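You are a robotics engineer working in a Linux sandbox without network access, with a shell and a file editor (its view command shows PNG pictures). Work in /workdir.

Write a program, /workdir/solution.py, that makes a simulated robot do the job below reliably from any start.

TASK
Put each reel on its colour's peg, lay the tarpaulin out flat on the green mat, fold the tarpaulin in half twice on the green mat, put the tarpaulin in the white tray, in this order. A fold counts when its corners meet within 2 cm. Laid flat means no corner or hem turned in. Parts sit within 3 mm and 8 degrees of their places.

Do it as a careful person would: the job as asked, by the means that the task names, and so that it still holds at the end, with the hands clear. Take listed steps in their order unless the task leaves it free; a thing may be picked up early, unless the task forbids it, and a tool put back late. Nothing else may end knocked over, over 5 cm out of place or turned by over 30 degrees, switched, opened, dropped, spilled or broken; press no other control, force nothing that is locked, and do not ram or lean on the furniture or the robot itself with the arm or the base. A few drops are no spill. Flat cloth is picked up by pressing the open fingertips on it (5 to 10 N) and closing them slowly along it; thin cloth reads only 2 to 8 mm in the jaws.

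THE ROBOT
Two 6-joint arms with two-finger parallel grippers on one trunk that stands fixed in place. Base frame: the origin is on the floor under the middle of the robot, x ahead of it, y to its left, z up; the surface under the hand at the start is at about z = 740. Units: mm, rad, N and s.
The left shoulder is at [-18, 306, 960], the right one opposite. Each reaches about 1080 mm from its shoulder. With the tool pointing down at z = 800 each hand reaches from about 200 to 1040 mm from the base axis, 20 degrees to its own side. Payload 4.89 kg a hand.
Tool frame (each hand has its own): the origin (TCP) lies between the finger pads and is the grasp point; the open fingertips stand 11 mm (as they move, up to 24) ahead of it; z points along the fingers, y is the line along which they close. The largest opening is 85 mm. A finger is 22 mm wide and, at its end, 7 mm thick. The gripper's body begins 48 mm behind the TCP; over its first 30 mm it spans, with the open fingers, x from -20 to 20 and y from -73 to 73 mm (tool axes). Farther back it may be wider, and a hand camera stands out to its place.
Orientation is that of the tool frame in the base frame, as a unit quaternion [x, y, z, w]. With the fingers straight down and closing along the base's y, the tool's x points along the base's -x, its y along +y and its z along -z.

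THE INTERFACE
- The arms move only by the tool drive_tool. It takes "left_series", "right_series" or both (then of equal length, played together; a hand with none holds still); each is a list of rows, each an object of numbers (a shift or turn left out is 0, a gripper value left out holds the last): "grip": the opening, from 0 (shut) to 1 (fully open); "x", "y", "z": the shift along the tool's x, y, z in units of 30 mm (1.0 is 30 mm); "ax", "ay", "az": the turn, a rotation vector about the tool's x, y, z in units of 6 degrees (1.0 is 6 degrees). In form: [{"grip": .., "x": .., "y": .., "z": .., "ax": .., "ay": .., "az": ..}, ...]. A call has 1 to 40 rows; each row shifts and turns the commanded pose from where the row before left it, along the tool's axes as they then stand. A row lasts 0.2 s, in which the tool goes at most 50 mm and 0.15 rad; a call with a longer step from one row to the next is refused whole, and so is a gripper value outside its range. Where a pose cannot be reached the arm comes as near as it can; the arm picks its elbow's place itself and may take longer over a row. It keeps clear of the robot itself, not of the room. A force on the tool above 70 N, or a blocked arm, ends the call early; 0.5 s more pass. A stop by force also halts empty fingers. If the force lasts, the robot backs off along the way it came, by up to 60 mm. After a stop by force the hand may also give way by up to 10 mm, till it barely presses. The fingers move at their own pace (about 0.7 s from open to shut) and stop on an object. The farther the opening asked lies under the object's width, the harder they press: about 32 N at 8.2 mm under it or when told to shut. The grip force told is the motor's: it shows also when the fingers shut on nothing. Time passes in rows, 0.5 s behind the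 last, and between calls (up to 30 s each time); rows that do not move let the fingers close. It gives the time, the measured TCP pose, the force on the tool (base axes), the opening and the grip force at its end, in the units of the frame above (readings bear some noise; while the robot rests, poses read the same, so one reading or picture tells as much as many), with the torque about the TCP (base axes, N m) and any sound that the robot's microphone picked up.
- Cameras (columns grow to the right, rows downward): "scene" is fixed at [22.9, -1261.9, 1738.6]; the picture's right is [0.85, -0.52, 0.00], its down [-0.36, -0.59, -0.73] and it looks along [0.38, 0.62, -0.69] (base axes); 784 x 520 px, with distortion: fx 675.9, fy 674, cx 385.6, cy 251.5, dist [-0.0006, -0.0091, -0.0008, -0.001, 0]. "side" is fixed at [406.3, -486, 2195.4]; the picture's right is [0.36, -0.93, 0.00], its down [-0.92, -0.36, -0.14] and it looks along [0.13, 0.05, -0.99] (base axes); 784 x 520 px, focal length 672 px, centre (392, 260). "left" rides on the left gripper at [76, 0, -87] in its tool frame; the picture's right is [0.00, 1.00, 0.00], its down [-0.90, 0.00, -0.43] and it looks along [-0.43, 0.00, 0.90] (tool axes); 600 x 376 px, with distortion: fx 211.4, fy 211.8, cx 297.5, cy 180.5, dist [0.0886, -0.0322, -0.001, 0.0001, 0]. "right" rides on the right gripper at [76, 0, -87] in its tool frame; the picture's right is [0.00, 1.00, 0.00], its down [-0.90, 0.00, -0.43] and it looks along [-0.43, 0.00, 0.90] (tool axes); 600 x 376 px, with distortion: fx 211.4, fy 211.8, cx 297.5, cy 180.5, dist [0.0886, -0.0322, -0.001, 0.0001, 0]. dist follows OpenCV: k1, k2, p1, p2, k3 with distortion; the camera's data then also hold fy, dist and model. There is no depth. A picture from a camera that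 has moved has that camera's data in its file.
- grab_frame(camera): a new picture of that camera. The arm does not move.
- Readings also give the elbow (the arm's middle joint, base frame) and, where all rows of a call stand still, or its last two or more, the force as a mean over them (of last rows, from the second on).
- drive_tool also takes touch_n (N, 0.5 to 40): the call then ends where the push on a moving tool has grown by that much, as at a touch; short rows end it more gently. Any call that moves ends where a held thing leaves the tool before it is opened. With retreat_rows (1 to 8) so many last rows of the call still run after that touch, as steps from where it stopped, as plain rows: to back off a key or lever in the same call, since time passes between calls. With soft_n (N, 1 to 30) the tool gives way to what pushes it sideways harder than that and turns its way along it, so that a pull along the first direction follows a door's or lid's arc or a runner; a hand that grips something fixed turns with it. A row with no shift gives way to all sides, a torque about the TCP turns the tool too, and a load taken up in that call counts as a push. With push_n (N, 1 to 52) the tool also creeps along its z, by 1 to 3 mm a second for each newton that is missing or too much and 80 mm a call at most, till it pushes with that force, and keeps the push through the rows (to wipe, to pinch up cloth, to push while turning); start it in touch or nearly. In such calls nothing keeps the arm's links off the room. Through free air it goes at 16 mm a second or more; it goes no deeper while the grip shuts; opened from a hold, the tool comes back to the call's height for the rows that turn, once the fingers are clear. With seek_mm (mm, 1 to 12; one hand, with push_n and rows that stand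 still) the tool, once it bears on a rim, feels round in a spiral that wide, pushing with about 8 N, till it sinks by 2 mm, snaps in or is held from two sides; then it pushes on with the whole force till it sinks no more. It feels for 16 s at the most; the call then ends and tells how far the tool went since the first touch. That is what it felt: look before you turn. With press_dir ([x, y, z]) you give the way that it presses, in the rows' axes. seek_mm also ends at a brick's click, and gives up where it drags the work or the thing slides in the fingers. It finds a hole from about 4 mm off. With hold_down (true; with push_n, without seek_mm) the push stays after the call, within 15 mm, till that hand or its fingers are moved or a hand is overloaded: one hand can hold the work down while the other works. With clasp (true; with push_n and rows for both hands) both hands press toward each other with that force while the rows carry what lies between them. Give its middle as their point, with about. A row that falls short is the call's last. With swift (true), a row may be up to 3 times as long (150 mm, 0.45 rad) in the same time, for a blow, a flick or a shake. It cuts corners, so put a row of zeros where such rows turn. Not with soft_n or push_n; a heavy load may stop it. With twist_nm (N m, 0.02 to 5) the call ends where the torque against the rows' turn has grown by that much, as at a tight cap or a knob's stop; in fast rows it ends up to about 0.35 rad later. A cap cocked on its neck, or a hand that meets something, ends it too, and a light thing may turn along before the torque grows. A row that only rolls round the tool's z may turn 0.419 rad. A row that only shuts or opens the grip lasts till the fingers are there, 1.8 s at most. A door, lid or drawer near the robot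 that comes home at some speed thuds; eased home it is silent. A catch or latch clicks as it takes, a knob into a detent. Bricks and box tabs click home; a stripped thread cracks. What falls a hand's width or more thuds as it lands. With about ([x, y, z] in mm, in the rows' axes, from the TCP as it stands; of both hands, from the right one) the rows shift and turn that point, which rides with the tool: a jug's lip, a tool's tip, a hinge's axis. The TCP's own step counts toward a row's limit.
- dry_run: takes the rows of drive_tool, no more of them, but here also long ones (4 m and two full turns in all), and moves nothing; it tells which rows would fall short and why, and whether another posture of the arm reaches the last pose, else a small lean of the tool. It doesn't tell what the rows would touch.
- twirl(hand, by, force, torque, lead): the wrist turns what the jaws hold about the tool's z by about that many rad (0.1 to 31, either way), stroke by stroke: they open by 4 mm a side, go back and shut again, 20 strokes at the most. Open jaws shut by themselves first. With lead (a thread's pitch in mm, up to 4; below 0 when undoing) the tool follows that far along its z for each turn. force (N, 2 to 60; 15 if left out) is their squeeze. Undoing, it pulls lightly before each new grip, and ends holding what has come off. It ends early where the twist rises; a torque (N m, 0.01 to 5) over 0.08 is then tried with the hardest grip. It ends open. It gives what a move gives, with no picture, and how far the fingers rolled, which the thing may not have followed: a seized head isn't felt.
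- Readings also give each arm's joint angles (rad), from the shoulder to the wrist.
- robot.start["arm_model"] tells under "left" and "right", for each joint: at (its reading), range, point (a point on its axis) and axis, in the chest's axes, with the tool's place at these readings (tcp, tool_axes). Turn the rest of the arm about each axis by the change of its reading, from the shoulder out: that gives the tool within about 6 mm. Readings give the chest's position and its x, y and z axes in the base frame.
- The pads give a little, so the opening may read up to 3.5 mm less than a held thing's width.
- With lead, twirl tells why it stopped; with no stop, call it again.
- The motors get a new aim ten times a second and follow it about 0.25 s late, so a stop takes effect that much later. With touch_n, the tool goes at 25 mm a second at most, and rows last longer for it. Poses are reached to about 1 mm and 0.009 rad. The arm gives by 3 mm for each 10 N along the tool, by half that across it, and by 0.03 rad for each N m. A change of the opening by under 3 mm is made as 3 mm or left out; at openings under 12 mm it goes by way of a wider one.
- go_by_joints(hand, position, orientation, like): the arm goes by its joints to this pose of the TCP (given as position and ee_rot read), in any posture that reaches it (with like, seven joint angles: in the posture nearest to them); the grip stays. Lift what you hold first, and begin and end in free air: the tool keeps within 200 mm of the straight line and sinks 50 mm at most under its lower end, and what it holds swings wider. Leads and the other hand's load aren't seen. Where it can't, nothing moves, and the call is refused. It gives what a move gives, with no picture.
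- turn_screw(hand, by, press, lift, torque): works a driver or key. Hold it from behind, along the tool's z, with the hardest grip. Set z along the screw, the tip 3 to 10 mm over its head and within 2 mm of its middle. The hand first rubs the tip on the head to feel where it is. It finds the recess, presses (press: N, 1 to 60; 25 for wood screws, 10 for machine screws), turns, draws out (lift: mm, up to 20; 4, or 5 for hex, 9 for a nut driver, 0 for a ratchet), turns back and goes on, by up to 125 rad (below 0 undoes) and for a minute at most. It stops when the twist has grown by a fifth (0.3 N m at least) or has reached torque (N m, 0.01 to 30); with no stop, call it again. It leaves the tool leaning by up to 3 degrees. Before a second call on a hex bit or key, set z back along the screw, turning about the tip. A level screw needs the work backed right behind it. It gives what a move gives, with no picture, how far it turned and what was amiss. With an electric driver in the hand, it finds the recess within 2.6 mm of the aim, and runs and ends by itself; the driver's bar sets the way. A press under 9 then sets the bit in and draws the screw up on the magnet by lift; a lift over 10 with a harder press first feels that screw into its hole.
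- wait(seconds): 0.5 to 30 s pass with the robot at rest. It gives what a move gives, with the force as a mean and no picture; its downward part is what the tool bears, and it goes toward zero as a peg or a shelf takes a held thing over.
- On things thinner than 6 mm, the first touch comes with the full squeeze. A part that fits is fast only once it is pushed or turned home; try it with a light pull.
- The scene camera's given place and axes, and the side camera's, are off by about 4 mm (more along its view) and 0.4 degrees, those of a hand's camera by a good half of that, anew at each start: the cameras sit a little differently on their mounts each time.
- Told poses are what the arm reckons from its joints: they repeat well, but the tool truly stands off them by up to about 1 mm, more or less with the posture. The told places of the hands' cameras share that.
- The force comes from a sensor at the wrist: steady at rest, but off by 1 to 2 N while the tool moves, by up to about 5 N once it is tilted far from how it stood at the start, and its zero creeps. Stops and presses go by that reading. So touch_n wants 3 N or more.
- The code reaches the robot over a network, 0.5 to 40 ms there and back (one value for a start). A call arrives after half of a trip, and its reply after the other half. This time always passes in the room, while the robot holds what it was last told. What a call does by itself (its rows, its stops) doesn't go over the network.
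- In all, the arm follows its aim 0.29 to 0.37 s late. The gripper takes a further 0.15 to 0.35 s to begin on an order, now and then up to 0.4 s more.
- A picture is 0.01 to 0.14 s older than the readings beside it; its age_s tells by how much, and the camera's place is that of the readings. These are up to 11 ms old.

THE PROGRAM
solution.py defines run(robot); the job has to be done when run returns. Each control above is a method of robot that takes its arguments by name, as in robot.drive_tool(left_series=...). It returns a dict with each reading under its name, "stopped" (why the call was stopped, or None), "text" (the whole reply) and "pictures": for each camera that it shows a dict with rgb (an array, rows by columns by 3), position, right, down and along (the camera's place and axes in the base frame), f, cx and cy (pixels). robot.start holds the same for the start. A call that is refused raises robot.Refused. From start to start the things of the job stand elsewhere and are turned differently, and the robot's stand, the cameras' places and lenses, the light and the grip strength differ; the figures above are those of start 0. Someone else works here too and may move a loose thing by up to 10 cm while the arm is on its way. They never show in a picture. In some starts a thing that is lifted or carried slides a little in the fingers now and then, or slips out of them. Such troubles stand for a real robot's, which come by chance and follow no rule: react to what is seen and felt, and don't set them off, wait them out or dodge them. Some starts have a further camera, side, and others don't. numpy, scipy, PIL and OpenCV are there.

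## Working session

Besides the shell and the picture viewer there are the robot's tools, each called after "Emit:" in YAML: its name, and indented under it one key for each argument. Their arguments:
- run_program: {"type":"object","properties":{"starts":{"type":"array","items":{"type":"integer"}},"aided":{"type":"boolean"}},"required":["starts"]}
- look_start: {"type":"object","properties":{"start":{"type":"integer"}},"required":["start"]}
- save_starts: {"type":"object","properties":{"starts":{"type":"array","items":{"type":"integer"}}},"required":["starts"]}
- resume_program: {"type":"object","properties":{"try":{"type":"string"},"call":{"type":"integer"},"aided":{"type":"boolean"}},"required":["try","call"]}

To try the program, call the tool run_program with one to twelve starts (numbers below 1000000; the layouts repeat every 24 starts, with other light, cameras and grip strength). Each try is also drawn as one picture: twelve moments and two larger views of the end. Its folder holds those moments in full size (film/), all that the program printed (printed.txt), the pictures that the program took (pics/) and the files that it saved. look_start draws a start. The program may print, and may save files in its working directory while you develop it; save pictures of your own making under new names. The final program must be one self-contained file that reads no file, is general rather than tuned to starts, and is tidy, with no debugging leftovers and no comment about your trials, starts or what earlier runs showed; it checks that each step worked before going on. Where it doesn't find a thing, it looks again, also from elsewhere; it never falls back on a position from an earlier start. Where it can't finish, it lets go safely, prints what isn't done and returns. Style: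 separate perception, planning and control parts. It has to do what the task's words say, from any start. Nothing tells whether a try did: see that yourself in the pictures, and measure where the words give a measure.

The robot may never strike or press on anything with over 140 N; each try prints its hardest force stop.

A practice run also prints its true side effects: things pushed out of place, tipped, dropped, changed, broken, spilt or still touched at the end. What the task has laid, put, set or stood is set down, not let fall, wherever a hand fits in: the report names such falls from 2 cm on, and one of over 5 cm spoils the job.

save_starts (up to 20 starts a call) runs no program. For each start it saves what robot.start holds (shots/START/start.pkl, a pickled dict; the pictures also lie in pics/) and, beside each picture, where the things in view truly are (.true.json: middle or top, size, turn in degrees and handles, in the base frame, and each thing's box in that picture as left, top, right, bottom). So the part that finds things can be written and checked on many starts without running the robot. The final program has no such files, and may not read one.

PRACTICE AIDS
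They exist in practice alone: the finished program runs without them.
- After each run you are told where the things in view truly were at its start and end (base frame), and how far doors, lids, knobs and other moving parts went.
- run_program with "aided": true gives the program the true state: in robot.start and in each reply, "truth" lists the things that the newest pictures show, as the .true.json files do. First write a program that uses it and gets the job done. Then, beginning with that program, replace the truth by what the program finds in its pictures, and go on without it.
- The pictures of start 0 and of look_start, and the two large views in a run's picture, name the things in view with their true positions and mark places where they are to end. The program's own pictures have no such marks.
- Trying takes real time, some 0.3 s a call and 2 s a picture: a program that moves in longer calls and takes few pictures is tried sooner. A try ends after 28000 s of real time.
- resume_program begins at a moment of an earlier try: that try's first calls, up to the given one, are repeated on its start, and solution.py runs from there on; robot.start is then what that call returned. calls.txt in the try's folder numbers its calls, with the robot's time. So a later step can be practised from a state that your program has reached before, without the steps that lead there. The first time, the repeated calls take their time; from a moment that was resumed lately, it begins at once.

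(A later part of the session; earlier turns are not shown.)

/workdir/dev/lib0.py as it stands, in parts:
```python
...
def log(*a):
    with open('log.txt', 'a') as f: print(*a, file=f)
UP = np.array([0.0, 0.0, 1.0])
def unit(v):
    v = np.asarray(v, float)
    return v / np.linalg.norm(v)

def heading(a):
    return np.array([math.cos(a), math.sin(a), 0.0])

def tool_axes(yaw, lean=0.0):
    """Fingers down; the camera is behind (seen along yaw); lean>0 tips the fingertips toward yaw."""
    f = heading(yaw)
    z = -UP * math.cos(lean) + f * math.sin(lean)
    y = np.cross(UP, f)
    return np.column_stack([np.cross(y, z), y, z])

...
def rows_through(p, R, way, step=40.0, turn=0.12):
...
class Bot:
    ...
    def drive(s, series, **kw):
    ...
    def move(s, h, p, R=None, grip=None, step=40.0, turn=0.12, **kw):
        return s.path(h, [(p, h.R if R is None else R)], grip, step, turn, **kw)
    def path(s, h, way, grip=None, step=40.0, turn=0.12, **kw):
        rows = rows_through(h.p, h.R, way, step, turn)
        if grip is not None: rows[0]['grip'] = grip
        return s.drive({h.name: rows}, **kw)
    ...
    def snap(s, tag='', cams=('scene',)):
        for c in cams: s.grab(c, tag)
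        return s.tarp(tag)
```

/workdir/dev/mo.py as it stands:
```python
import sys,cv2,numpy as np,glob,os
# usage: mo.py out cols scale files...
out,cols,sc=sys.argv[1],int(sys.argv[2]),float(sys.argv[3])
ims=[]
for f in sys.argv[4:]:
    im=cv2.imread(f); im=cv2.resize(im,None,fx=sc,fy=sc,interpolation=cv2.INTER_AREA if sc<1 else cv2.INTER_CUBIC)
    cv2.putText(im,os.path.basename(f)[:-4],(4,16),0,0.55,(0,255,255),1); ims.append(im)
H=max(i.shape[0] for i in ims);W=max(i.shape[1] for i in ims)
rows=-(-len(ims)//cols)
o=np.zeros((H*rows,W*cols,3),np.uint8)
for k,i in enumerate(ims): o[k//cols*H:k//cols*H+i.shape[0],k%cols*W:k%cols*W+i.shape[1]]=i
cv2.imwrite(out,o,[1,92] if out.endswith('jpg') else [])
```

```bash
cd /workdir; ls runs/005_start4 runs/005_start4/pics | head -40 | tr '\n' ' '; cat > dev/show.sh <<'E'
#!/bin/bash
# show.sh run cols scale pattern
r=$(ls -d /workdir/runs/$1* | head -1)
cd $r/pics; python3 /workdir/dev/mo.py /workdir/dev/o.jpg $2 $3 $(ls ${4:-*}.png | grep -v '^000')
E
chmod +x dev/show.sh; cat $(find . -name log.txt) | grep -v grab; dev/show.sh 005 4 0.62
```

```text
runs/005_start4: calls.txt film film.png log.txt pics printed.txt solution.py  runs/005_start4/pics: 072_scene.json 072_scene.png 074_left.json 074_left.png 078_left.json 078_left.png 081_left.json 081_left.png 082_scene.json 082_scene.png 084_left.json 084_left.png 085_scene.json 085_scene.png 087_left.json 087_left.png 088_scene.json 088_scene.png 090_left.json 090_left.png 091_scene.json 091_scene.png 093_left.json 093_left.png 094_scene.json 094_scene.png 098_left.json 098_left.png 099_scene.json 099_scene.png   [drive 14 rows {} real 5.8s clock 68.4]  ('left', [712.3, 506.3, 790.8], [0.4, 0.0, -0.2], 59.1)
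TARP above [714.0, 602.0, 741.0] [[901.0, 741.0, 738.0], [541.0, 741.0, 739.0], [532.0, 471.0, 744.0], [893.0, 472.0, 743.0]] top 745.0 open 1.0 {}
  [drive 1 rows {} real 1.7s clock 69.3]  ('left', [711.7, 504.1, 767.6], [-0.3, 0.4, -0.5], 59.1)
  [drive 1 rows {'touch_n': 4} real 4.8s clock 70.5] stopped in row 1 (left hand): the force on the tool changed  ('left', [712.2, 504.2, 762.0], [-0.5, 0.1, 1.9], 59.7)
TARP touch [714.0, 602.0, 741.0] [[901.0, 741.0, 738.0], [541.0, 741.0, 739.0], [532.0, 471.0, 744.0], [893.0, 472.0, 743.0]] top 745.0 open 1.0 {}
  [drive 16 rows {'push_n': 7} real 45.8s clock 79.3]  ('left', [713.0, 504.7, 767.0], [0.5, 1.2, 5.7], 3.3)
3.3 8.4
TARP pinched [715.0, 593.0, 742.0] [[902.0, 721.0, 741.0], [541.0, 718.0, 741.0], [573.0, 450.0, 744.0], [859.0, 454.0, 743.0]] top 758.0 open 0.93 {}
  [drive 1 rows {} real 5.9s clock 80.2]  ('left', [711.8, 504.3, 778.2], [-0.2, 1.1, -1.3], 3.3)
TARP lift [714.0, 592.0, 743.0] [[902.0, 719.0, 741.0], [541.0, 718.0, 741.0], [572.0, 450.0, 744.0], [857.0, 452.0, 743.0]] top 769.0 open 0.93 {}
  [drive 8 rows {} real 14.8s clock 82.4]  ('left', [711.4, 354.9, 779.6], [0.4, 0.6, -0.8], 3.3)
TARP drag [714.0, 455.0, 746.0] [[867.0, 595.0, 741.0], [594.0, 601.0, 741.0], [561.0, 333.0, 744.0], [861.0, 325.0, 743.0]] top 769.0 open 0.83 {}
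  [drive 8 rows {} real 15.6s clock 84.7]  ('left', [710.6, 205.5, 779.5], [-0.4, 0.8, 0.0], 3.3)
TARP drag [715.0, 306.0, 746.0] [[866.0, 445.0, 743.0], [602.0, 455.0, 743.0], [560.0, 188.0, 744.0], [860.0, 175.0, 743.0]] top 770.0 open 0.82 {}
  [drive 10 rows {} real 15.9s clock 87.3]  ('left', [710.9, 206.0, 780.3], [0.2, 1.1, -0.1], 3.3)
TARP twist [716.0, 303.0, 746.0] [[868.0, 438.0, 743.0], [602.0, 450.0, 743.0], [567.0, 183.0, 744.0], [851.0, 168.0, 743.0]] top 773.0 open 0.8 {}
  [drive 1 rows {} real 5.1s clock 88.2]  ('left', [710.5, 205.5, 768.6], [-1.0, 0.8, 2.2], 3.3)
  [drive 1 rows {} real 9.2s clock 89.8]  ('left', [710.5, 205.6, 767.6], [0.3, 0.5, -0.7], 59.7)
  [drive 3 rows {} real 3.8s clock 91.0]  ('left', [711.2, 205.7, 868.1], [-0.2, 0.9, -0.9], 60.1)
TARP released [717.0, 297.0, 745.0] [[871.0, 435.0, 743.0], [607.0, 450.0, 743.0], [554.0, 186.0, 744.0], [868.0, 164.0, 743.0]] top 766.0 open 0.83 {}
```

View /workdir/dev/o.jpg

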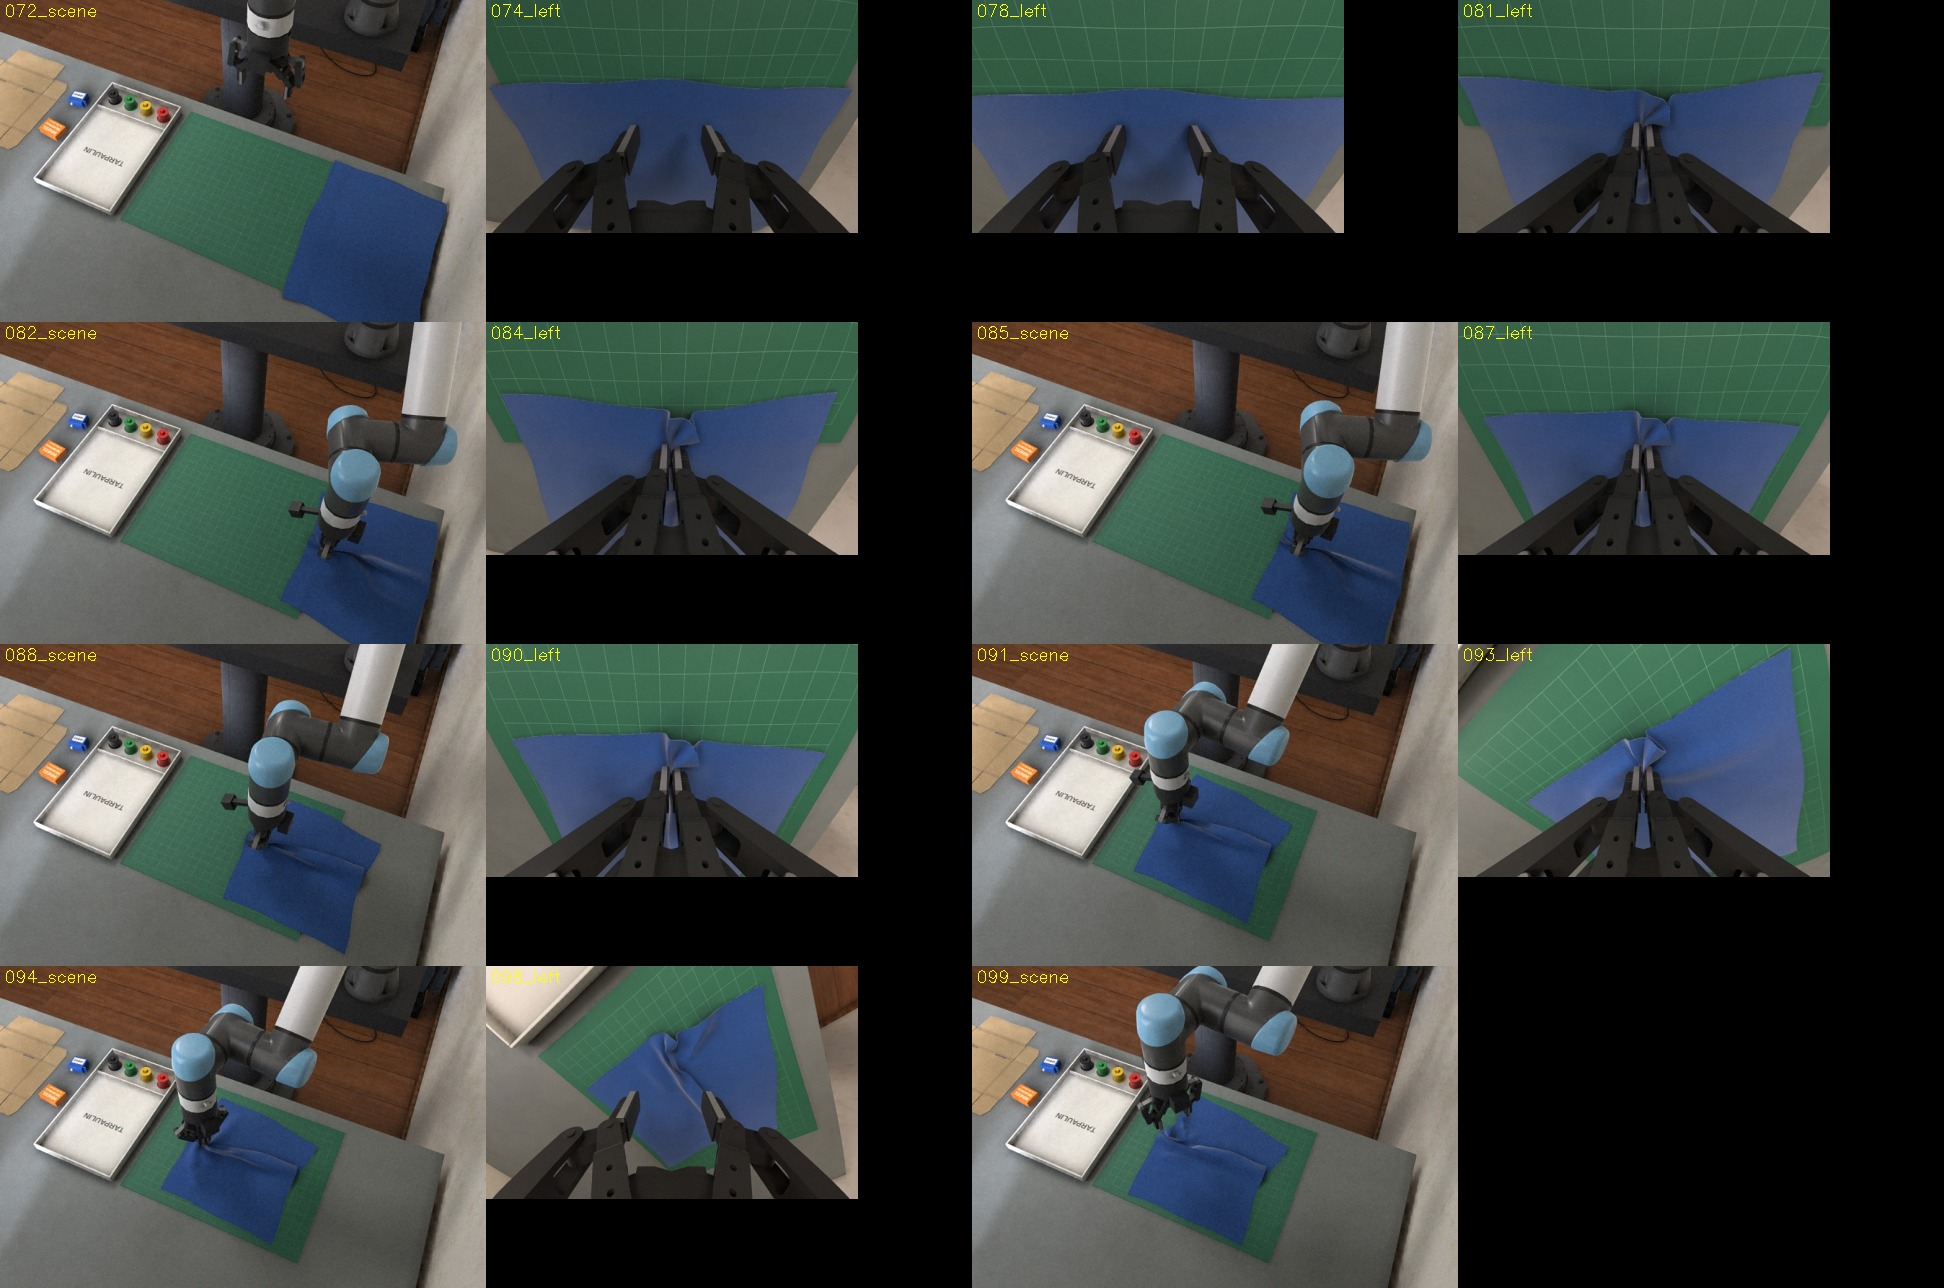

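```bash
cd /workdir; python3 - <<'E'
import cv2,numpy as np
d='runs/005_start4/pics/'
a=[cv2.resize(cv2.imread(d+f)[y:y+200,x:x+260],None,fx=3,fy=3,interpolation=cv2.INTER_CUBIC) for f,x,y in [('081_left.png',170,90),('098_left.png',190,70),('099_scene.png',240,210)]]
cv2.imwrite('dev/o.jpg',cv2.convertScaleAbs(np.hstack(a[:2]),alpha=1.5))
E
```

```text
(no output)
```

View /workdir/dev/o.jpg

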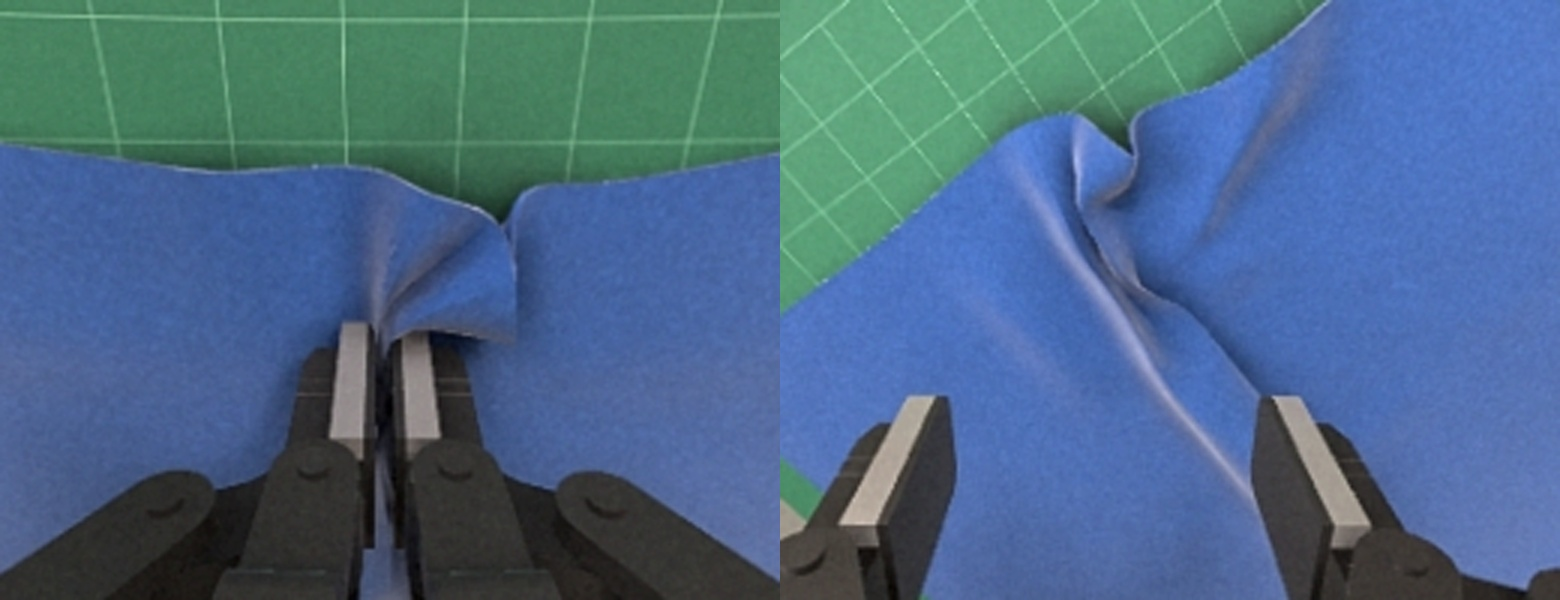

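```bash
cd /workdir; cat >> dev/lib0.py <<'E'

def leaned(yaw, lean_vec):
    """tool_axes(yaw) with fingertips tipped toward the horizontal vector lean_vec (length = rad)."""
    v = np.array([lean_vec[0], lean_vec[1], 0.0])
    return Rot.from_rotvec(np.cross(v, UP)).as_matrix() @ tool_axes(yaw)

def span(name, p, R):
    s = 1 if name == 'left' else -1
    B = np.array([60, 420*s, 960.])
    W = np.asarray(p) - 242*R[:, 2] - B
    r = math.hypot(W[0], W[1])
    h = math.atan2(W[1], W[0]) + s*math.asin(134/r)
    f = heading(h); n = np.cross(UP, f)
    a = unit(np.cross(R[:, 2], n))
    w1 = W + s*134*n - 100*a
    return np.linalg.norm(w1)

def reach_axes(name, p, yaw, base=(0, 0), limit=800):
    s = 1 if name == 'left' else -1
    d = unit(np.asarray(p)[:2] - [60, 420*s])
    for t in np.arange(0, 1.1, 0.02):
        R = leaned(yaw, np.array(base) + d*t)
        if span(name, p, R) < limit: return R
    log('UNREACHABLE', name, p)
    return R

def both(b, way, step=40.0, turn=0.12, grip=None, **kw):
    """way: list of {name: (p, R)}"""
    names = list(way[0])
    cur = {n: (getattr(b, n).p, getattr(b, n).R) for n in names}
    ser = {n: [] for n in names}
    for w in way:
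        k = max(len(rows_through(*cur[n], [w[n]], step, turn)) for n in names)
        for n in names:
            p, R = cur[n]; p1, R1 = w[n]
            rv = Rot.from_matrix(R.T @ R1).as_rotvec()
            mids = [(p + (np.asarray(p1) - p)*(i+1)/k, R @ Rot.from_rotvec(rv*(i+1)/k).as_matrix()) for i in range(k)]
            ser[n] += rows_through(p, R, mids, 1e3, 10)
            cur[n] = (np.asarray(p1, float), R1)
    if grip is not None:
        for n in names: ser[n][0]['grip'] = grip
    return b.drive(ser, **kw)
E
cat > dev/e4.py <<'E'
def run(robot):
    b = Bot(robot)
    L, Rr = b.left, b.right
    M = np.array([710, 290, 742.])
    w = 30
    A = np.array([554, 186, 0.]); B = np.array([868, 164, 0.])
    pa = A + [18, 24, 0]; pb = B + [-16, 24, 0]
    R0 = tool_axes(0)
    both(b, [dict(left=(pb + 830*UP, R0), right=(pa + 900*UP, R0)), dict(left=(pb + 770*UP, R0), right=(pa + 770*UP, R0))], grip=w/85)
    b.snap('above', ('left', 'right'))
    rows = [dict()]*2
    b.drive({'left': rows, 'right': rows}, push_n=7)
    rows = [dict(grip=0.17), dict(grip=0)]
    b.drive({'left': rows, 'right': rows}, push_n=7)
    b.snap('pinched', ('left', 'right'))
    c0 = (pa + pb)/2; a0 = math.atan2(*(pb - pa)[1::-1]); d0 = np.linalg.norm(pb - pa)
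    def pair(c, a, d, z):
        pl = np.array([*c[:2], z]) + heading(a)*d/2; pr = np.array([*c[:2], z]) - heading(a)*d/2
        return dict(left=(pl, reach_axes('left', pl, a - a0)), right=(pr, reach_axes('right', pr, a - a0)))
    both(b, [pair(c0, a0, d0, 800), pair(c0, a0, 326, 850), pair(c0 + [0, 60, 0], a0, 326, 1040)], step=30)
    b.snap('lifted', ('scene', 'side'))
    c1 = M + [150, 0, 0]
    both(b, [pair((c0 + [0, 60, 0])*(1-t) + c1*t, a0*(1-t) + math.pi/2*t, 326, 1040) for t in np.linspace(0, 1, 8)[1:]], step=30)
    b.snap('turned', ('scene', 'left'))
    way = [pair(M + [u, 0, 0], math.pi/2, 326, z) for u, z in [(130, 1010), (90, 960), (30, 900), (-40, 830), (-90, 790), (-110, 775)]]
    both(b, way, step=20)
    b.snap('laid', ('scene', 'left', 'right'))
    rows = [dict(grip=0.5)]
    b.drive({'left': rows, 'right': rows})
    b.snap('open', ('left', 'right'))
    both(b, [dict(left=(L.p + 100*UP, L.R), right=(Rr.p + 100*UP, Rr.R))], step=25)
    b.snap('released', ('left', 'right', 'scene', 'side'))
E
cat dev/lib0.py dev/e4.py > solution.py
```

```text
(no output)
```

Emit:
resume_program:
  try: "005_start4"
  call: 85
  aided: true

```text
start 4: the program ran to its end; ended at 115 s after 25 calls; force stops 0; side effects: none; picture: runs/006_start4/film.png
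truly, at the start (base frame, mm): red strap reel middle [800.0, 205.0, 755.0], turned 14.0 degrees; yellow strap reel middle [726.0, 212.0, 755.0], turned -153.0 degrees; green strap reel middle [841.0, 105.0, 755.0], turned 78.0 degrees; black strap reel middle [631.0, 281.0, 755.0], turned 128.0 degrees; tarpaulin middle [714.0, 602.0, 741.0], its own corners [[901.0, 741.0, 738.0], [541.0, 741.0, 739.0], [532.0, 471.0, 744.0], [893.0, 472.0, 743.0]], 100% lying open; green mat top [710.0, 290.0, 742.0], turned -90.0 degrees; white tray top [753.0, -45.0, 745.0], turned -90.0 degrees; white tray middle [715.0, -45.0, 758.0], turned -90.0 degrees; spare servo middle [632.0, -205.0, 750.0], turned -82.0 degrees; bearing packet middle [740.0, -205.0, 749.0], turned -96.0 degrees; spares box left front ear middle [625.0, -287.0, 741.0], turned to -0.0 degrees (shut 90.0, open 0.0); spares box left side middle [714.0, -287.0, 741.0], turned to -0.0 degrees (shut 90.0, open 0.0); spares box left back ear middle [802.0, -287.0, 741.0], turned to 0.0 degrees (shut 90.0, open 0.0); spares box front wall middle [625.0, -400.0, 741.0], turned to -0.0 degrees (shut 90.0, open 0.0); spares box wall top middle [595.0, -400.0, 741.0], turned to -0.0 degrees (shut 90.0, open 0.0); spares box inner wall middle [566.0, -400.0, 741.0], turned to -0.0 degrees (shut 90.0, open 0.0)
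truly, at the end (base frame, mm): red strap reel middle [590.0, 29.0, 758.0], turned 14.0 degrees; yellow strap reel middle [590.0, -21.0, 758.0], turned -153.0 degrees; green strap reel middle [590.0, -69.0, 758.0], turned 78.0 degrees; black strap reel middle [590.0, -119.0, 758.0], turned 128.0 degrees; tarpaulin middle [714.0, 177.0, 756.0], its own corners [[724.0, 322.0, 744.0], [765.0, 73.0, 744.0], [609.0, 106.0, 746.0], [723.0, 221.0, 743.0]], 29% lying open; green mat top [710.0, 290.0, 742.0], turned -90.0 degrees; white tray top [753.0, -45.0, 745.0], turned -90.0 degrees; white tray middle [715.0, -45.0, 758.0], turned -90.0 degrees; spare servo middle [632.0, -205.0, 750.0], turned -82.0 degrees; bearing packet middle [740.0, -205.0, 749.0], turned -96.0 degrees; spares box left front ear middle [625.0, -287.0, 741.0], turned to -0.0 degrees (shut 90.0, open 0.0); spares box left side middle [714.0, -287.0, 741.0], turned to -0.0 degrees (shut 90.0, open 0.0)
truly, parts that move: spares box left front ear turns from 90 (shut) to 0 (open) degrees: -0 at the start, -0 to -0 on the way, -0 at the end; spares box left side turns from 90 (shut) to 0 (open) degrees: -0 at the start, -0 to -0 on the way, -0 at the end; spares box left back ear turns from 90 (shut) to 0 (open) degrees: 0 at the start, 0 to 0 on the way, 0 at the end; spares box front wall turns from 90 (shut) to 0 (open) degrees: -0 at the start, -0 to -0 on the way, -0 at the end; spares box wall top turns from 90 (shut) to 0 (open) degrees: -0 at the start, -0 to -0 on the way, -0 at the end; spares box inner wall turns from 90 (shut) to 0 (open) degrees: -0 at the start, -0 to -0 on the way, -0 at the end; spares box right front ear turns from 90 (shut) to 0 (open) degrees: -0 at the start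, -0 to -0 on the way, -0 at the end; spares box right side turns from 90 (shut) to 0 (open) degrees: -0 at the start, -0 to -0 on the way, -0 at the end
```

```bash
cd /workdir; r=$(ls -d runs/* | tail -1); grep -v grab $r/log.txt; dev/show.sh $(basename $r) 4 0.62
```

```text
  [drive 21 rows {} real 9.3s clock 95.9]  ('left', [851.5, 187.2, 770.1], [-0.8, -0.1, 0.1], 30.0) ('right', [572.6, 209.5, 770.3], [0.0, 0.2, 0.9], 30.0)
TARP above [717.0, 297.0, 745.0] [[871.0, 435.0, 743.0], [607.0, 450.0, 743.0], [554.0, 186.0, 744.0], [868.0, 164.0, 743.0]] top 766.0 open 0.83 {}
  [drive 2 rows {'push_n': 7} real 4.1s clock 97.0]  ('left', [851.7, 187.1, 766.9], [-1.6, 0.8, 5.5], 30.0) ('right', [573.2, 209.5, 767.1], [-0.4, -0.6, 4.2], 30.0)
  [drive 2 rows {'push_n': 7} real 15.8s clock 100.0]  ('left', [852.3, 187.1, 767.5], [-0.3, 2.2, 6.5], 0.7) ('right', [573.0, 209.7, 767.6], [-1.7, -0.9, 7.5], 2.3)
TARP pinched [722.0, 289.0, 745.0] [[892.0, 417.0, 742.0], [594.0, 438.0, 743.0], [554.0, 199.0, 742.0], [868.0, 172.0, 743.0]] top 766.0 open 0.85 {}
  [drive 11 rows {} real 15.6s clock 102.8]  ('left', [875.5, 246.3, 1034.7], [-0.9, 0.5, -1.6], 0.3) ('right', [549.5, 271.8, 1036.1], [-0.2, -0.2, -0.5], 2.3)
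TARP lifted [714.0, 264.0, 911.0] [[899.0, 240.0, 778.0], [542.0, 283.0, 780.0], [532.0, 263.0, 1002.0], [855.0, 222.0, 985.0]] top 1023.0 open 0.15 {}
  [drive 17 rows {} real 10.4s clock 104.7] stopped in row 5 (left hand): the held thing left the tool;  ('left', [906.6, 344.9, 1040.7], [-0.7, 0.9, -0.5], 0.0) ('right', [620.0, 194.7, 1039.8], [-0.8, 0.4, 0.1], 2.3)
TARP turned [650.0, 220.0, 837.0] [[765.0, 292.0, 745.0], [576.0, 213.0, 791.0], [610.0, 178.0, 1007.0], [691.0, 232.0, 743.0]] top 1027.0 open 0.15 {}
  [drive 32 rows {} real 31.8s clock 111.8]  ('left', [598.5, 453.7, 775.6], [0.2, 0.6, 0.3], 0.0) ('right', [600.1, 127.2, 774.9], [0.1, 0.4, 0.6], 2.3)
TARP laid [711.0, 178.0, 759.0] [[724.0, 322.0, 744.0], [766.0, 74.0, 743.0], [613.0, 113.0, 745.0], [723.0, 221.0, 743.0]] top 791.0 open 0.27 {}
  [drive 1 rows {} real 7.4s clock 113.4]  ('left', [598.4, 453.6, 775.5], [0.1, 0.4, 0.4], 42.9) ('right', [599.3, 126.7, 775.0], [0.3, 0.2, 0.4], 42.2)
TARP open [714.0, 177.0, 756.0] [[724.0, 322.0, 744.0], [765.0, 73.0, 744.0], [623.0, 109.0, 745.0], [723.0, 222.0, 743.0]] top 782.0 open 0.28 {}
  [drive 4 rows {} real 3.8s clock 115.0]  ('left', [598.4, 452.9, 875.6], [-0.7, 0.7, -0.9], 42.9) ('right', [599.1, 127.1, 874.8], [-0.2, 0.1, -0.3], 42.2)
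TARP released [714.0, 177.0, 756.0] [[724.0, 322.0, 744.0], [765.0, 73.0, 744.0], [609.0, 106.0, 746.0], [723.0, 221.0, 743.0]] top 782.0 open 0.29 {}
```

View /workdir/dev/o.jpg

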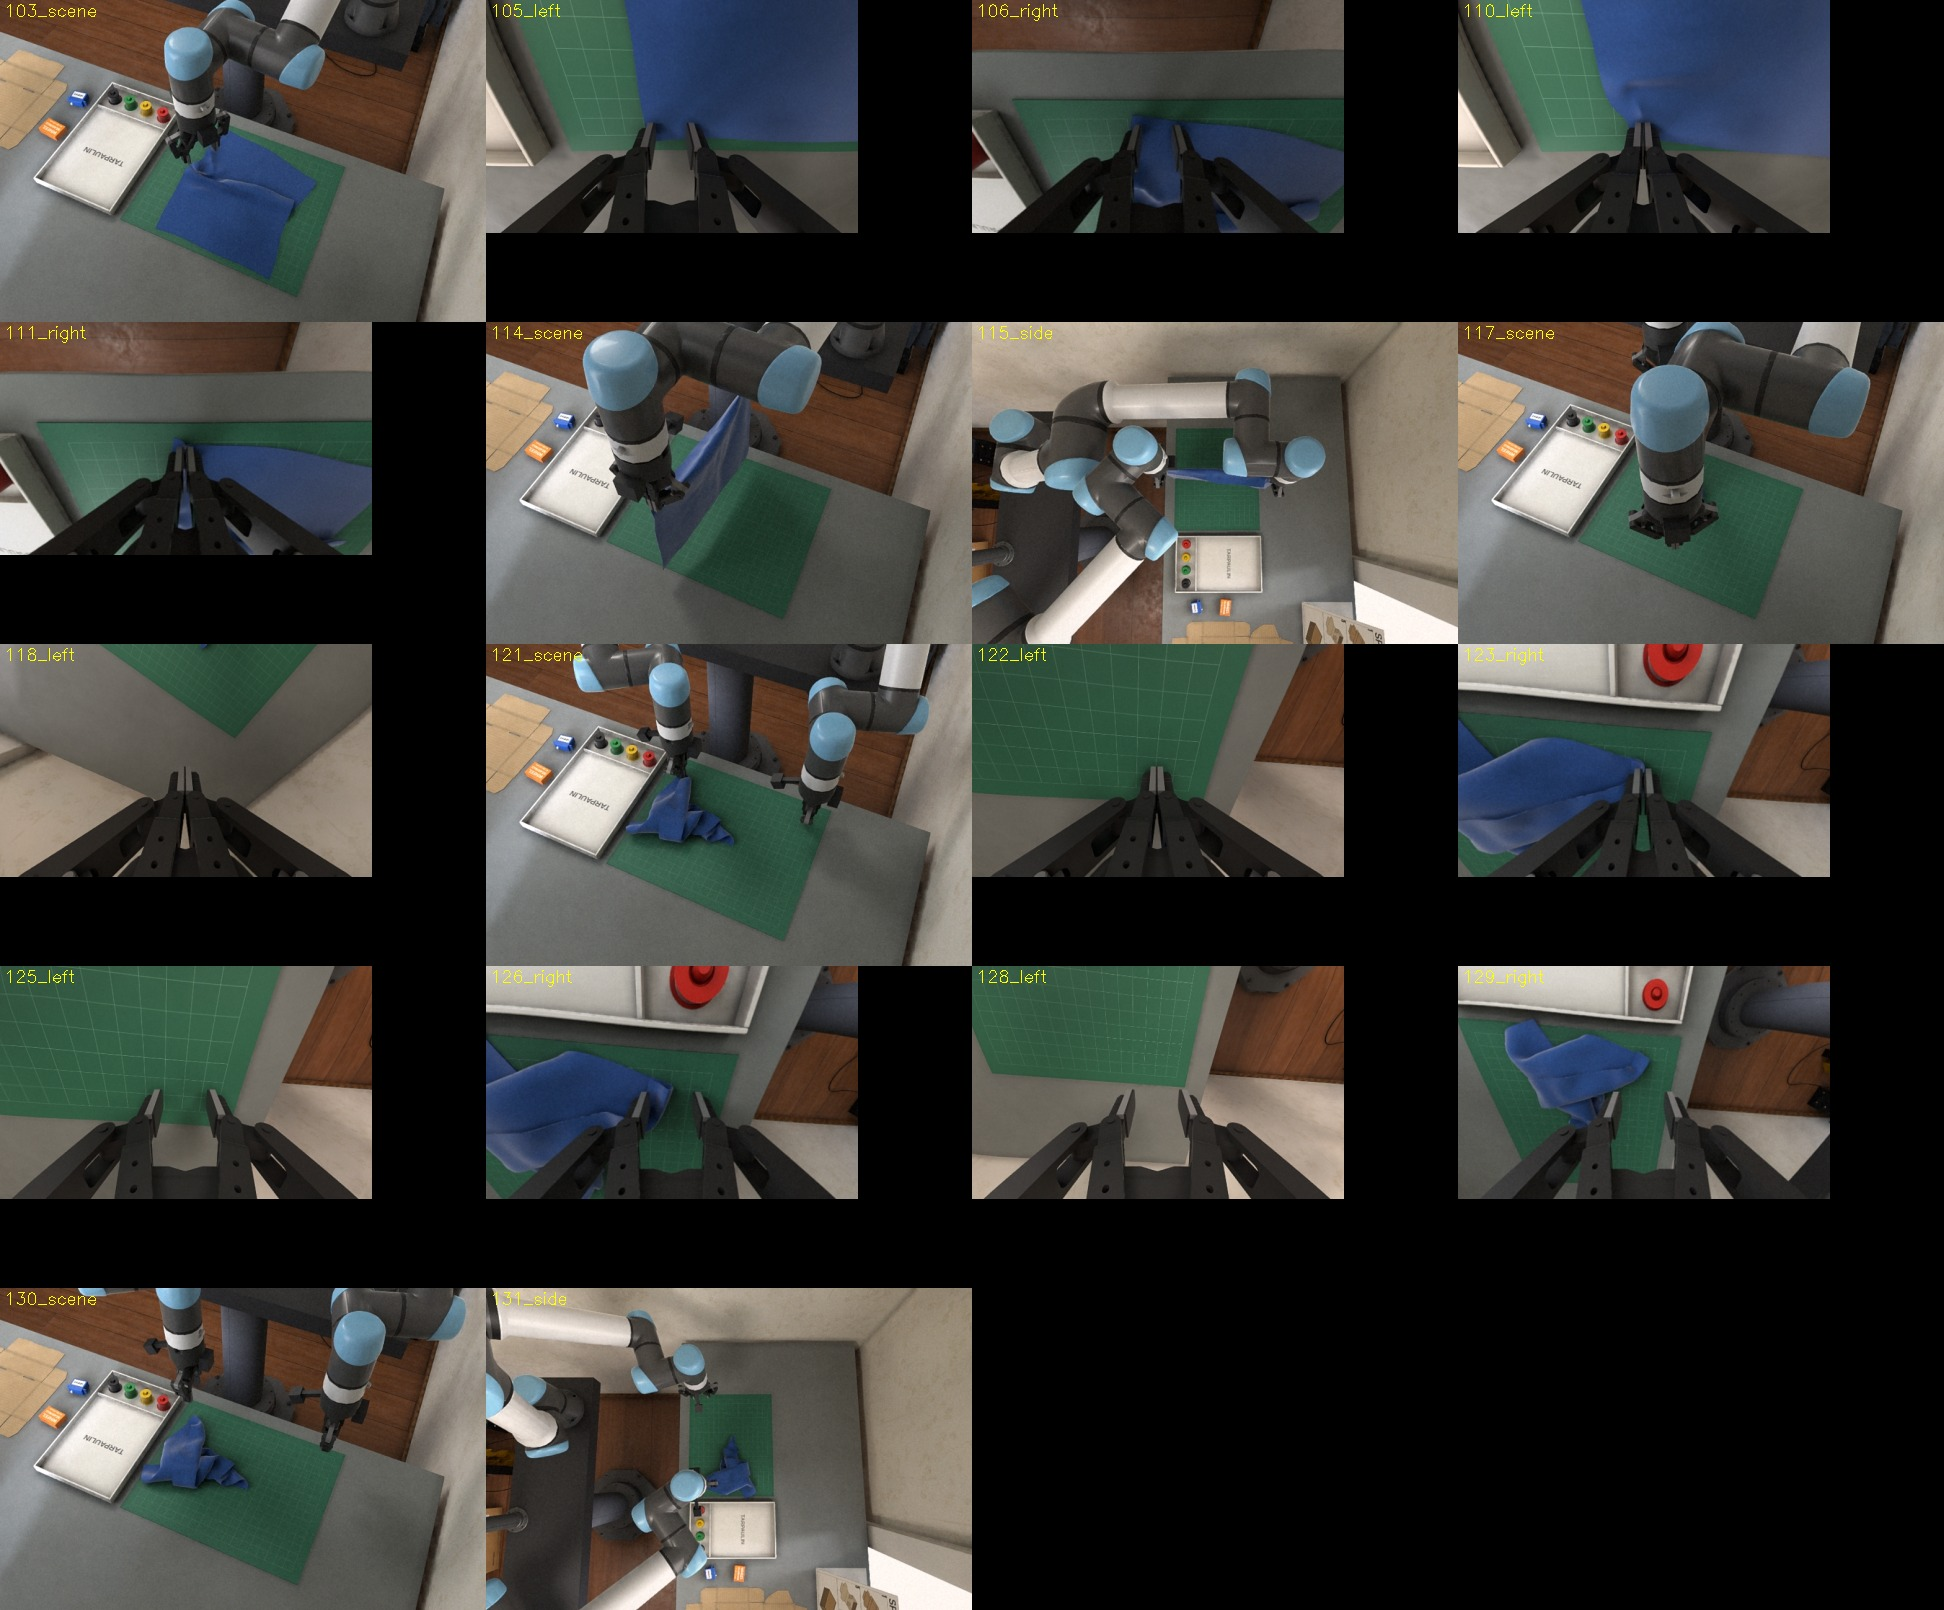

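```bash
cd /workdir; cat > dev/e5.py <<'E'
def run(robot):
    b = Bot(robot)
    L, Rr = b.left, b.right
    M = np.array([710, 290, 0.])
    P = np.array([843, 500, 0.])
    yaw = math.pi/2
    b.move(L, P + 790*UP, tool_axes(yaw), grip=0.8)
    b.move(L, P + 762*UP, tool_axes(yaw))
    b.drive({'left': [dict()]*2}, push_n=5)
    b.snap('pressed', ('left',))
    def slide(pts):
        z = L.p[2]
        b.path(L, [(np.array([x, y, z]), tool_axes(yaw + math.radians(a))) for x, y, a in pts], step=15, push_n=5)
    slide([(843, 420, 0)])
    b.snap('s1', ('scene',))
    slide([(825, 340, -15), (780, 260, -35)])
    b.snap('s2', ('scene',))
    slide([(700, 190, -65), (605, 160, -90)])
    b.snap('s3', ('scene',))
    b.move(L, L.p + 150*UP)
    b.snap('s4', ('scene', 'left'))
E
cat dev/lib0.py dev/e5.py > solution.py
cat > dev/last.sh <<'E'
#!/bin/bash
cd /workdir; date; r=$(ls -d runs/* | tail -1); grep -v grab $r/log.txt | cut -c1-230 | grep -v "${3:-xxxx}"; dev/show.sh $(basename $r) ${1:-4} ${2:-0.55}
E
chmod +x dev/last.sh
```

```text
(no output)
```

Emit:
resume_program:
  try: "004_start4"
  call: 60
  aided: true

```text
start 4: the program ran to its end; ended at 81 s after 13 calls; force stops 0; side effects: none; picture: runs/007_start4/film.png
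truly, at the start (base frame, mm): red strap reel middle [800.0, 205.0, 755.0], turned 14.0 degrees; yellow strap reel middle [726.0, 212.0, 755.0], turned -153.0 degrees; green strap reel middle [841.0, 105.0, 755.0], turned 78.0 degrees; black strap reel middle [631.0, 281.0, 755.0], turned 128.0 degrees; tarpaulin middle [714.0, 602.0, 741.0], its own corners [[901.0, 741.0, 738.0], [541.0, 741.0, 739.0], [532.0, 471.0, 744.0], [893.0, 472.0, 743.0]], 100% lying open; green mat top [710.0, 290.0, 742.0], turned -90.0 degrees; white tray top [753.0, -45.0, 745.0], turned -90.0 degrees; white tray middle [715.0, -45.0, 758.0], turned -90.0 degrees; spare servo middle [632.0, -205.0, 750.0], turned -82.0 degrees; bearing packet middle [740.0, -205.0, 749.0], turned -96.0 degrees; spares box left front ear middle [625.0, -287.0, 741.0], turned to -0.0 degrees (shut 90.0, open 0.0); spares box left side middle [714.0, -287.0, 741.0], turned to -0.0 degrees (shut 90.0, open 0.0); spares box left back ear middle [802.0, -287.0, 741.0], turned to 0.0 degrees (shut 90.0, open 0.0); spares box front wall middle [625.0, -400.0, 741.0], turned to -0.0 degrees (shut 90.0, open 0.0); spares box wall top middle [595.0, -400.0, 741.0], turned to -0.0 degrees (shut 90.0, open 0.0); spares box inner wall middle [566.0, -400.0, 741.0], turned to -0.0 degrees (shut 90.0, open 0.0)
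truly, at the end (base frame, mm): red strap reel middle [590.0, 29.0, 758.0], turned 14.0 degrees; yellow strap reel middle [590.0, -21.0, 758.0], turned -153.0 degrees; green strap reel middle [590.0, -69.0, 758.0], turned 78.0 degrees; black strap reel middle [590.0, -119.0, 758.0], turned 128.0 degrees; tarpaulin middle [690.0, 298.0, 743.0], its own corners [[848.0, 126.0, 743.0], [809.0, 485.0, 743.0], [540.0, 463.0, 744.0], [579.0, 108.0, 743.0]], 100% lying open; green mat top [710.0, 290.0, 742.0], turned -90.0 degrees; white tray top [753.0, -45.0, 745.0], turned -90.0 degrees; spares box inner wall middle [566.0, -400.0, 741.0], turned to -0.0 degrees (shut 90.0, open 0.0); spares box wall top middle [595.0, -400.0, 741.0], turned to -0.0 degrees (shut 90.0, open 0.0); white tray middle [715.0, -45.0, 758.0], turned -90.0 degrees; spares box front wall middle [625.0, -400.0, 741.0], turned to -0.0 degrees (shut 90.0, open 0.0); spares box right front ear middle [625.0, -513.0, 741.0], turned to -0.0 degrees (shut 90.0, open 0.0); spares box left front ear middle [625.0, -287.0, 741.0], turned to -0.0 degrees (shut 90.0, open 0.0); printed battery cover middle [680.0, -590.0, 749.0], turned -85.0 degrees; spares box middle [714.0, -400.0, 741.0], turned -90.0 degrees; spares box right side middle [714.0, -513.0, 741.0], turned to -0.0 degrees (shut 90.0, open 0.0)
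truly, parts that move: spares box left front ear turns from 90 (shut) to 0 (open) degrees: -0 at the start, -0 to -0 on the way, -0 at the end; spares box left side turns from 90 (shut) to 0 (open) degrees: -0 at the start, -0 to -0 on the way, -0 at the end; spares box left back ear turns from 90 (shut) to 0 (open) degrees: 0 at the start, 0 to 0 on the way, 0 at the end; spares box front wall turns from 90 (shut) to 0 (open) degrees: -0 at the start, -0 to -0 on the way, -0 at the end; spares box wall top turns from 90 (shut) to 0 (open) degrees: -0 at the start, -0 to -0 on the way, -0 at the end; spares box inner wall turns from 90 (shut) to 0 (open) degrees: -0 at the start, -0 to -0 on the way, -0 at the end; spares box right front ear turns from 90 (shut) to 0 (open) degrees: -0 at the start, -0 to -0 on the way, -0 at the end; spares box right side turns from 90 (shut) to 0 (open) degrees: -0 at the start, -0 to -0 on the way, -0 at the end
```

```bash
/workdir/dev/last.sh 3 0.7
```

```text
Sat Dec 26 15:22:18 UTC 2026
  [drive 14 rows {} real 3.0s clock 68.5]  ('left', [842.8, 500.6, 790.7], [0.2, 0.4, -0.1], 68.3)
  [drive 1 rows {} real 1.5s clock 69.3]  ('left', [842.9, 500.1, 762.3], [-0.3, 0.8, -0.2], 68.3)
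  [drive 2 rows {'push_n': 5} real 3.3s clock 70.3]  ('left', [842.9, 500.2, 759.6], [-0.5, 0.8, 4.5], 68.3)
TARP pressed [714.0, 602.0, 741.0] [[901.0, 741.0, 738.0], [541.0, 741.0, 739.0], [532.0, 471.0, 744.0], [893.0, 472.0, 743.0]] top 744.0 open 1.0 {}
  [drive 6 rows {'push_n': 5} real 7.7s clock 72.2]  ('left', [843.6, 420.6, 759.7], [0.4, 1.7, 3.8], 68.6)
TARP s1 [732.0, 535.0, 742.0] [[937.0, 644.0, 741.0], [580.0, 697.0, 741.0], [534.0, 431.0, 744.0], [892.0, 392.0, 743.0]] top 756.0 open 1.0 {}
  [drive 13 rows {'push_n': 5} real 13.5s clock 75.5]  ('left', [779.3, 259.4, 759.7], [0.9, 2.0, 5.3], 68.6)
TARP s2 [733.0, 417.0, 742.0] [[967.0, 423.0, 741.0], [672.0, 631.0, 741.0], [509.0, 415.0, 742.0], [803.0, 207.0, 743.0]] top 745.0 open 1.0 {}
  [drive 15 rows {'push_n': 5} real 16.5s clock 79.2]  ('left', [605.4, 160.1, 759.7], [1.3, 0.8, 4.6], 68.6)
TARP s3 [690.0, 298.0, 743.0] [[848.0, 126.0, 743.0], [809.0, 485.0, 743.0], [539.0, 462.0, 744.0], [577.0, 111.0, 743.0]] top 753.0 open 1.0 {}
  [drive 4 rows {} real 3.2s clock 80.6]  ('left', [604.5, 160.2, 907.3], [0.4, 0.5, -0.8], 68.3)
TARP s4 [690.0, 298.0, 743.0] [[848.0, 126.0, 743.0], [809.0, 485.0, 743.0], [540.0, 463.0, 744.0], [579.0, 108.0, 743.0]] top 745.0 open 1.0 {}
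```

View /workdir/dev/o.jpg

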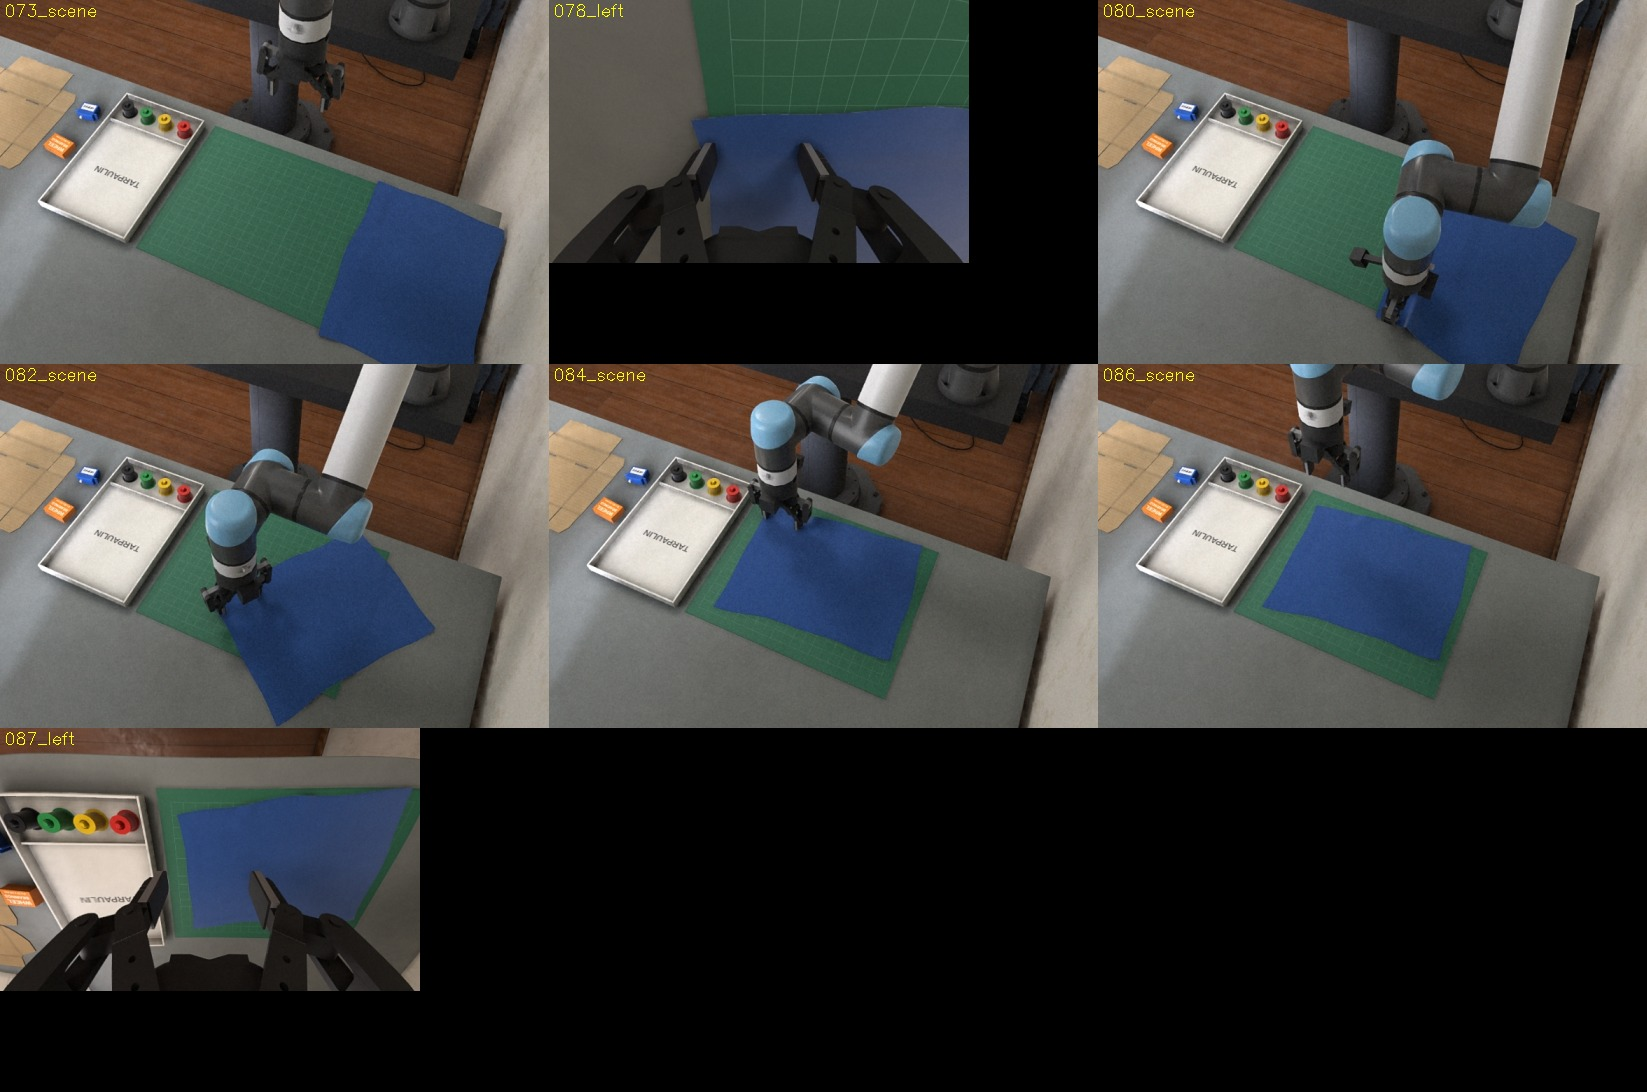

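```bash
cd /workdir; cat >> dev/lib0.py <<'E'

def pinch(b, h, P, R, w, push=7, shift=0.0):
    """P: xy of the middle between the fingertips. shift: mm along tool y while closing."""
    P = np.array([P[0], P[1], 743.0])
    tip = math.sqrt(57.5**2 - (w/2 - 5.6)**2) - 33
    tcp = P - R[:, 2]*tip
    b.path(h, [(tcp + 50*UP, R), (tcp + 4*UP, R)], grip=w/85)
    b.drive({h.name: [dict()]*2}, push_n=push)
    n = 3
    b.drive({h.name: [dict(grip=w/85*(1 - (i+1)/n), y=shift/30/n) for i in range(n)]}, push_n=push)
    log('pinch opening', h.opening)
E
cat > dev/e6.py <<'E'
def run(robot):
    b = Bot(robot)
    L, Rr = b.left, b.right
    c = b.snap('start')
    c[:, 2] = 0
    E0 = (c[1] + c[2])/2; E1 = (c[0] + c[3])/2
    d = unit(E1 - E0); yaw = math.atan2(d[1], d[0]) + math.pi/2
    w = 45
    pinch(b, L, E0 + d*(w/2 + 10), tool_axes(yaw), w, shift=-w/2)
    b.snap('pinched', ('left', 'scene'))
    def go(pts):
        b.path(L, [(E0 + d*s + (743 + h)*UP - leaned(yaw, -d*a)[:, 2]*24, leaned(yaw, -d*a)) for s, h, a in pts], step=20)
    go([(70, 50, 0), (130, 120, 0)])
    b.snap('a', ('left', 'scene'))
    go([(180, 145, 0.1), (240, 115, 0.3)])
    b.snap('b', ('left', 'scene'))
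    go([(290, 60, 0.5), (312, 25, 0.6)])
    b.snap('c', ('left', 'scene'))
    b.drive({'left': [dict(grip=0.5)]})
    b.snap('open', ('left', 'scene'))
    b.move(L, L.p + d*60 + 60*UP, step=20)
    b.snap('away', ('left', 'scene'))
    b.move(L, [680, 220, 950], tool_axes(0), grip=1)
    b.snap('end', ('left', 'scene'))
E
cat dev/lib0.py dev/e6.py > solution.py
```

```text
(no output)
```

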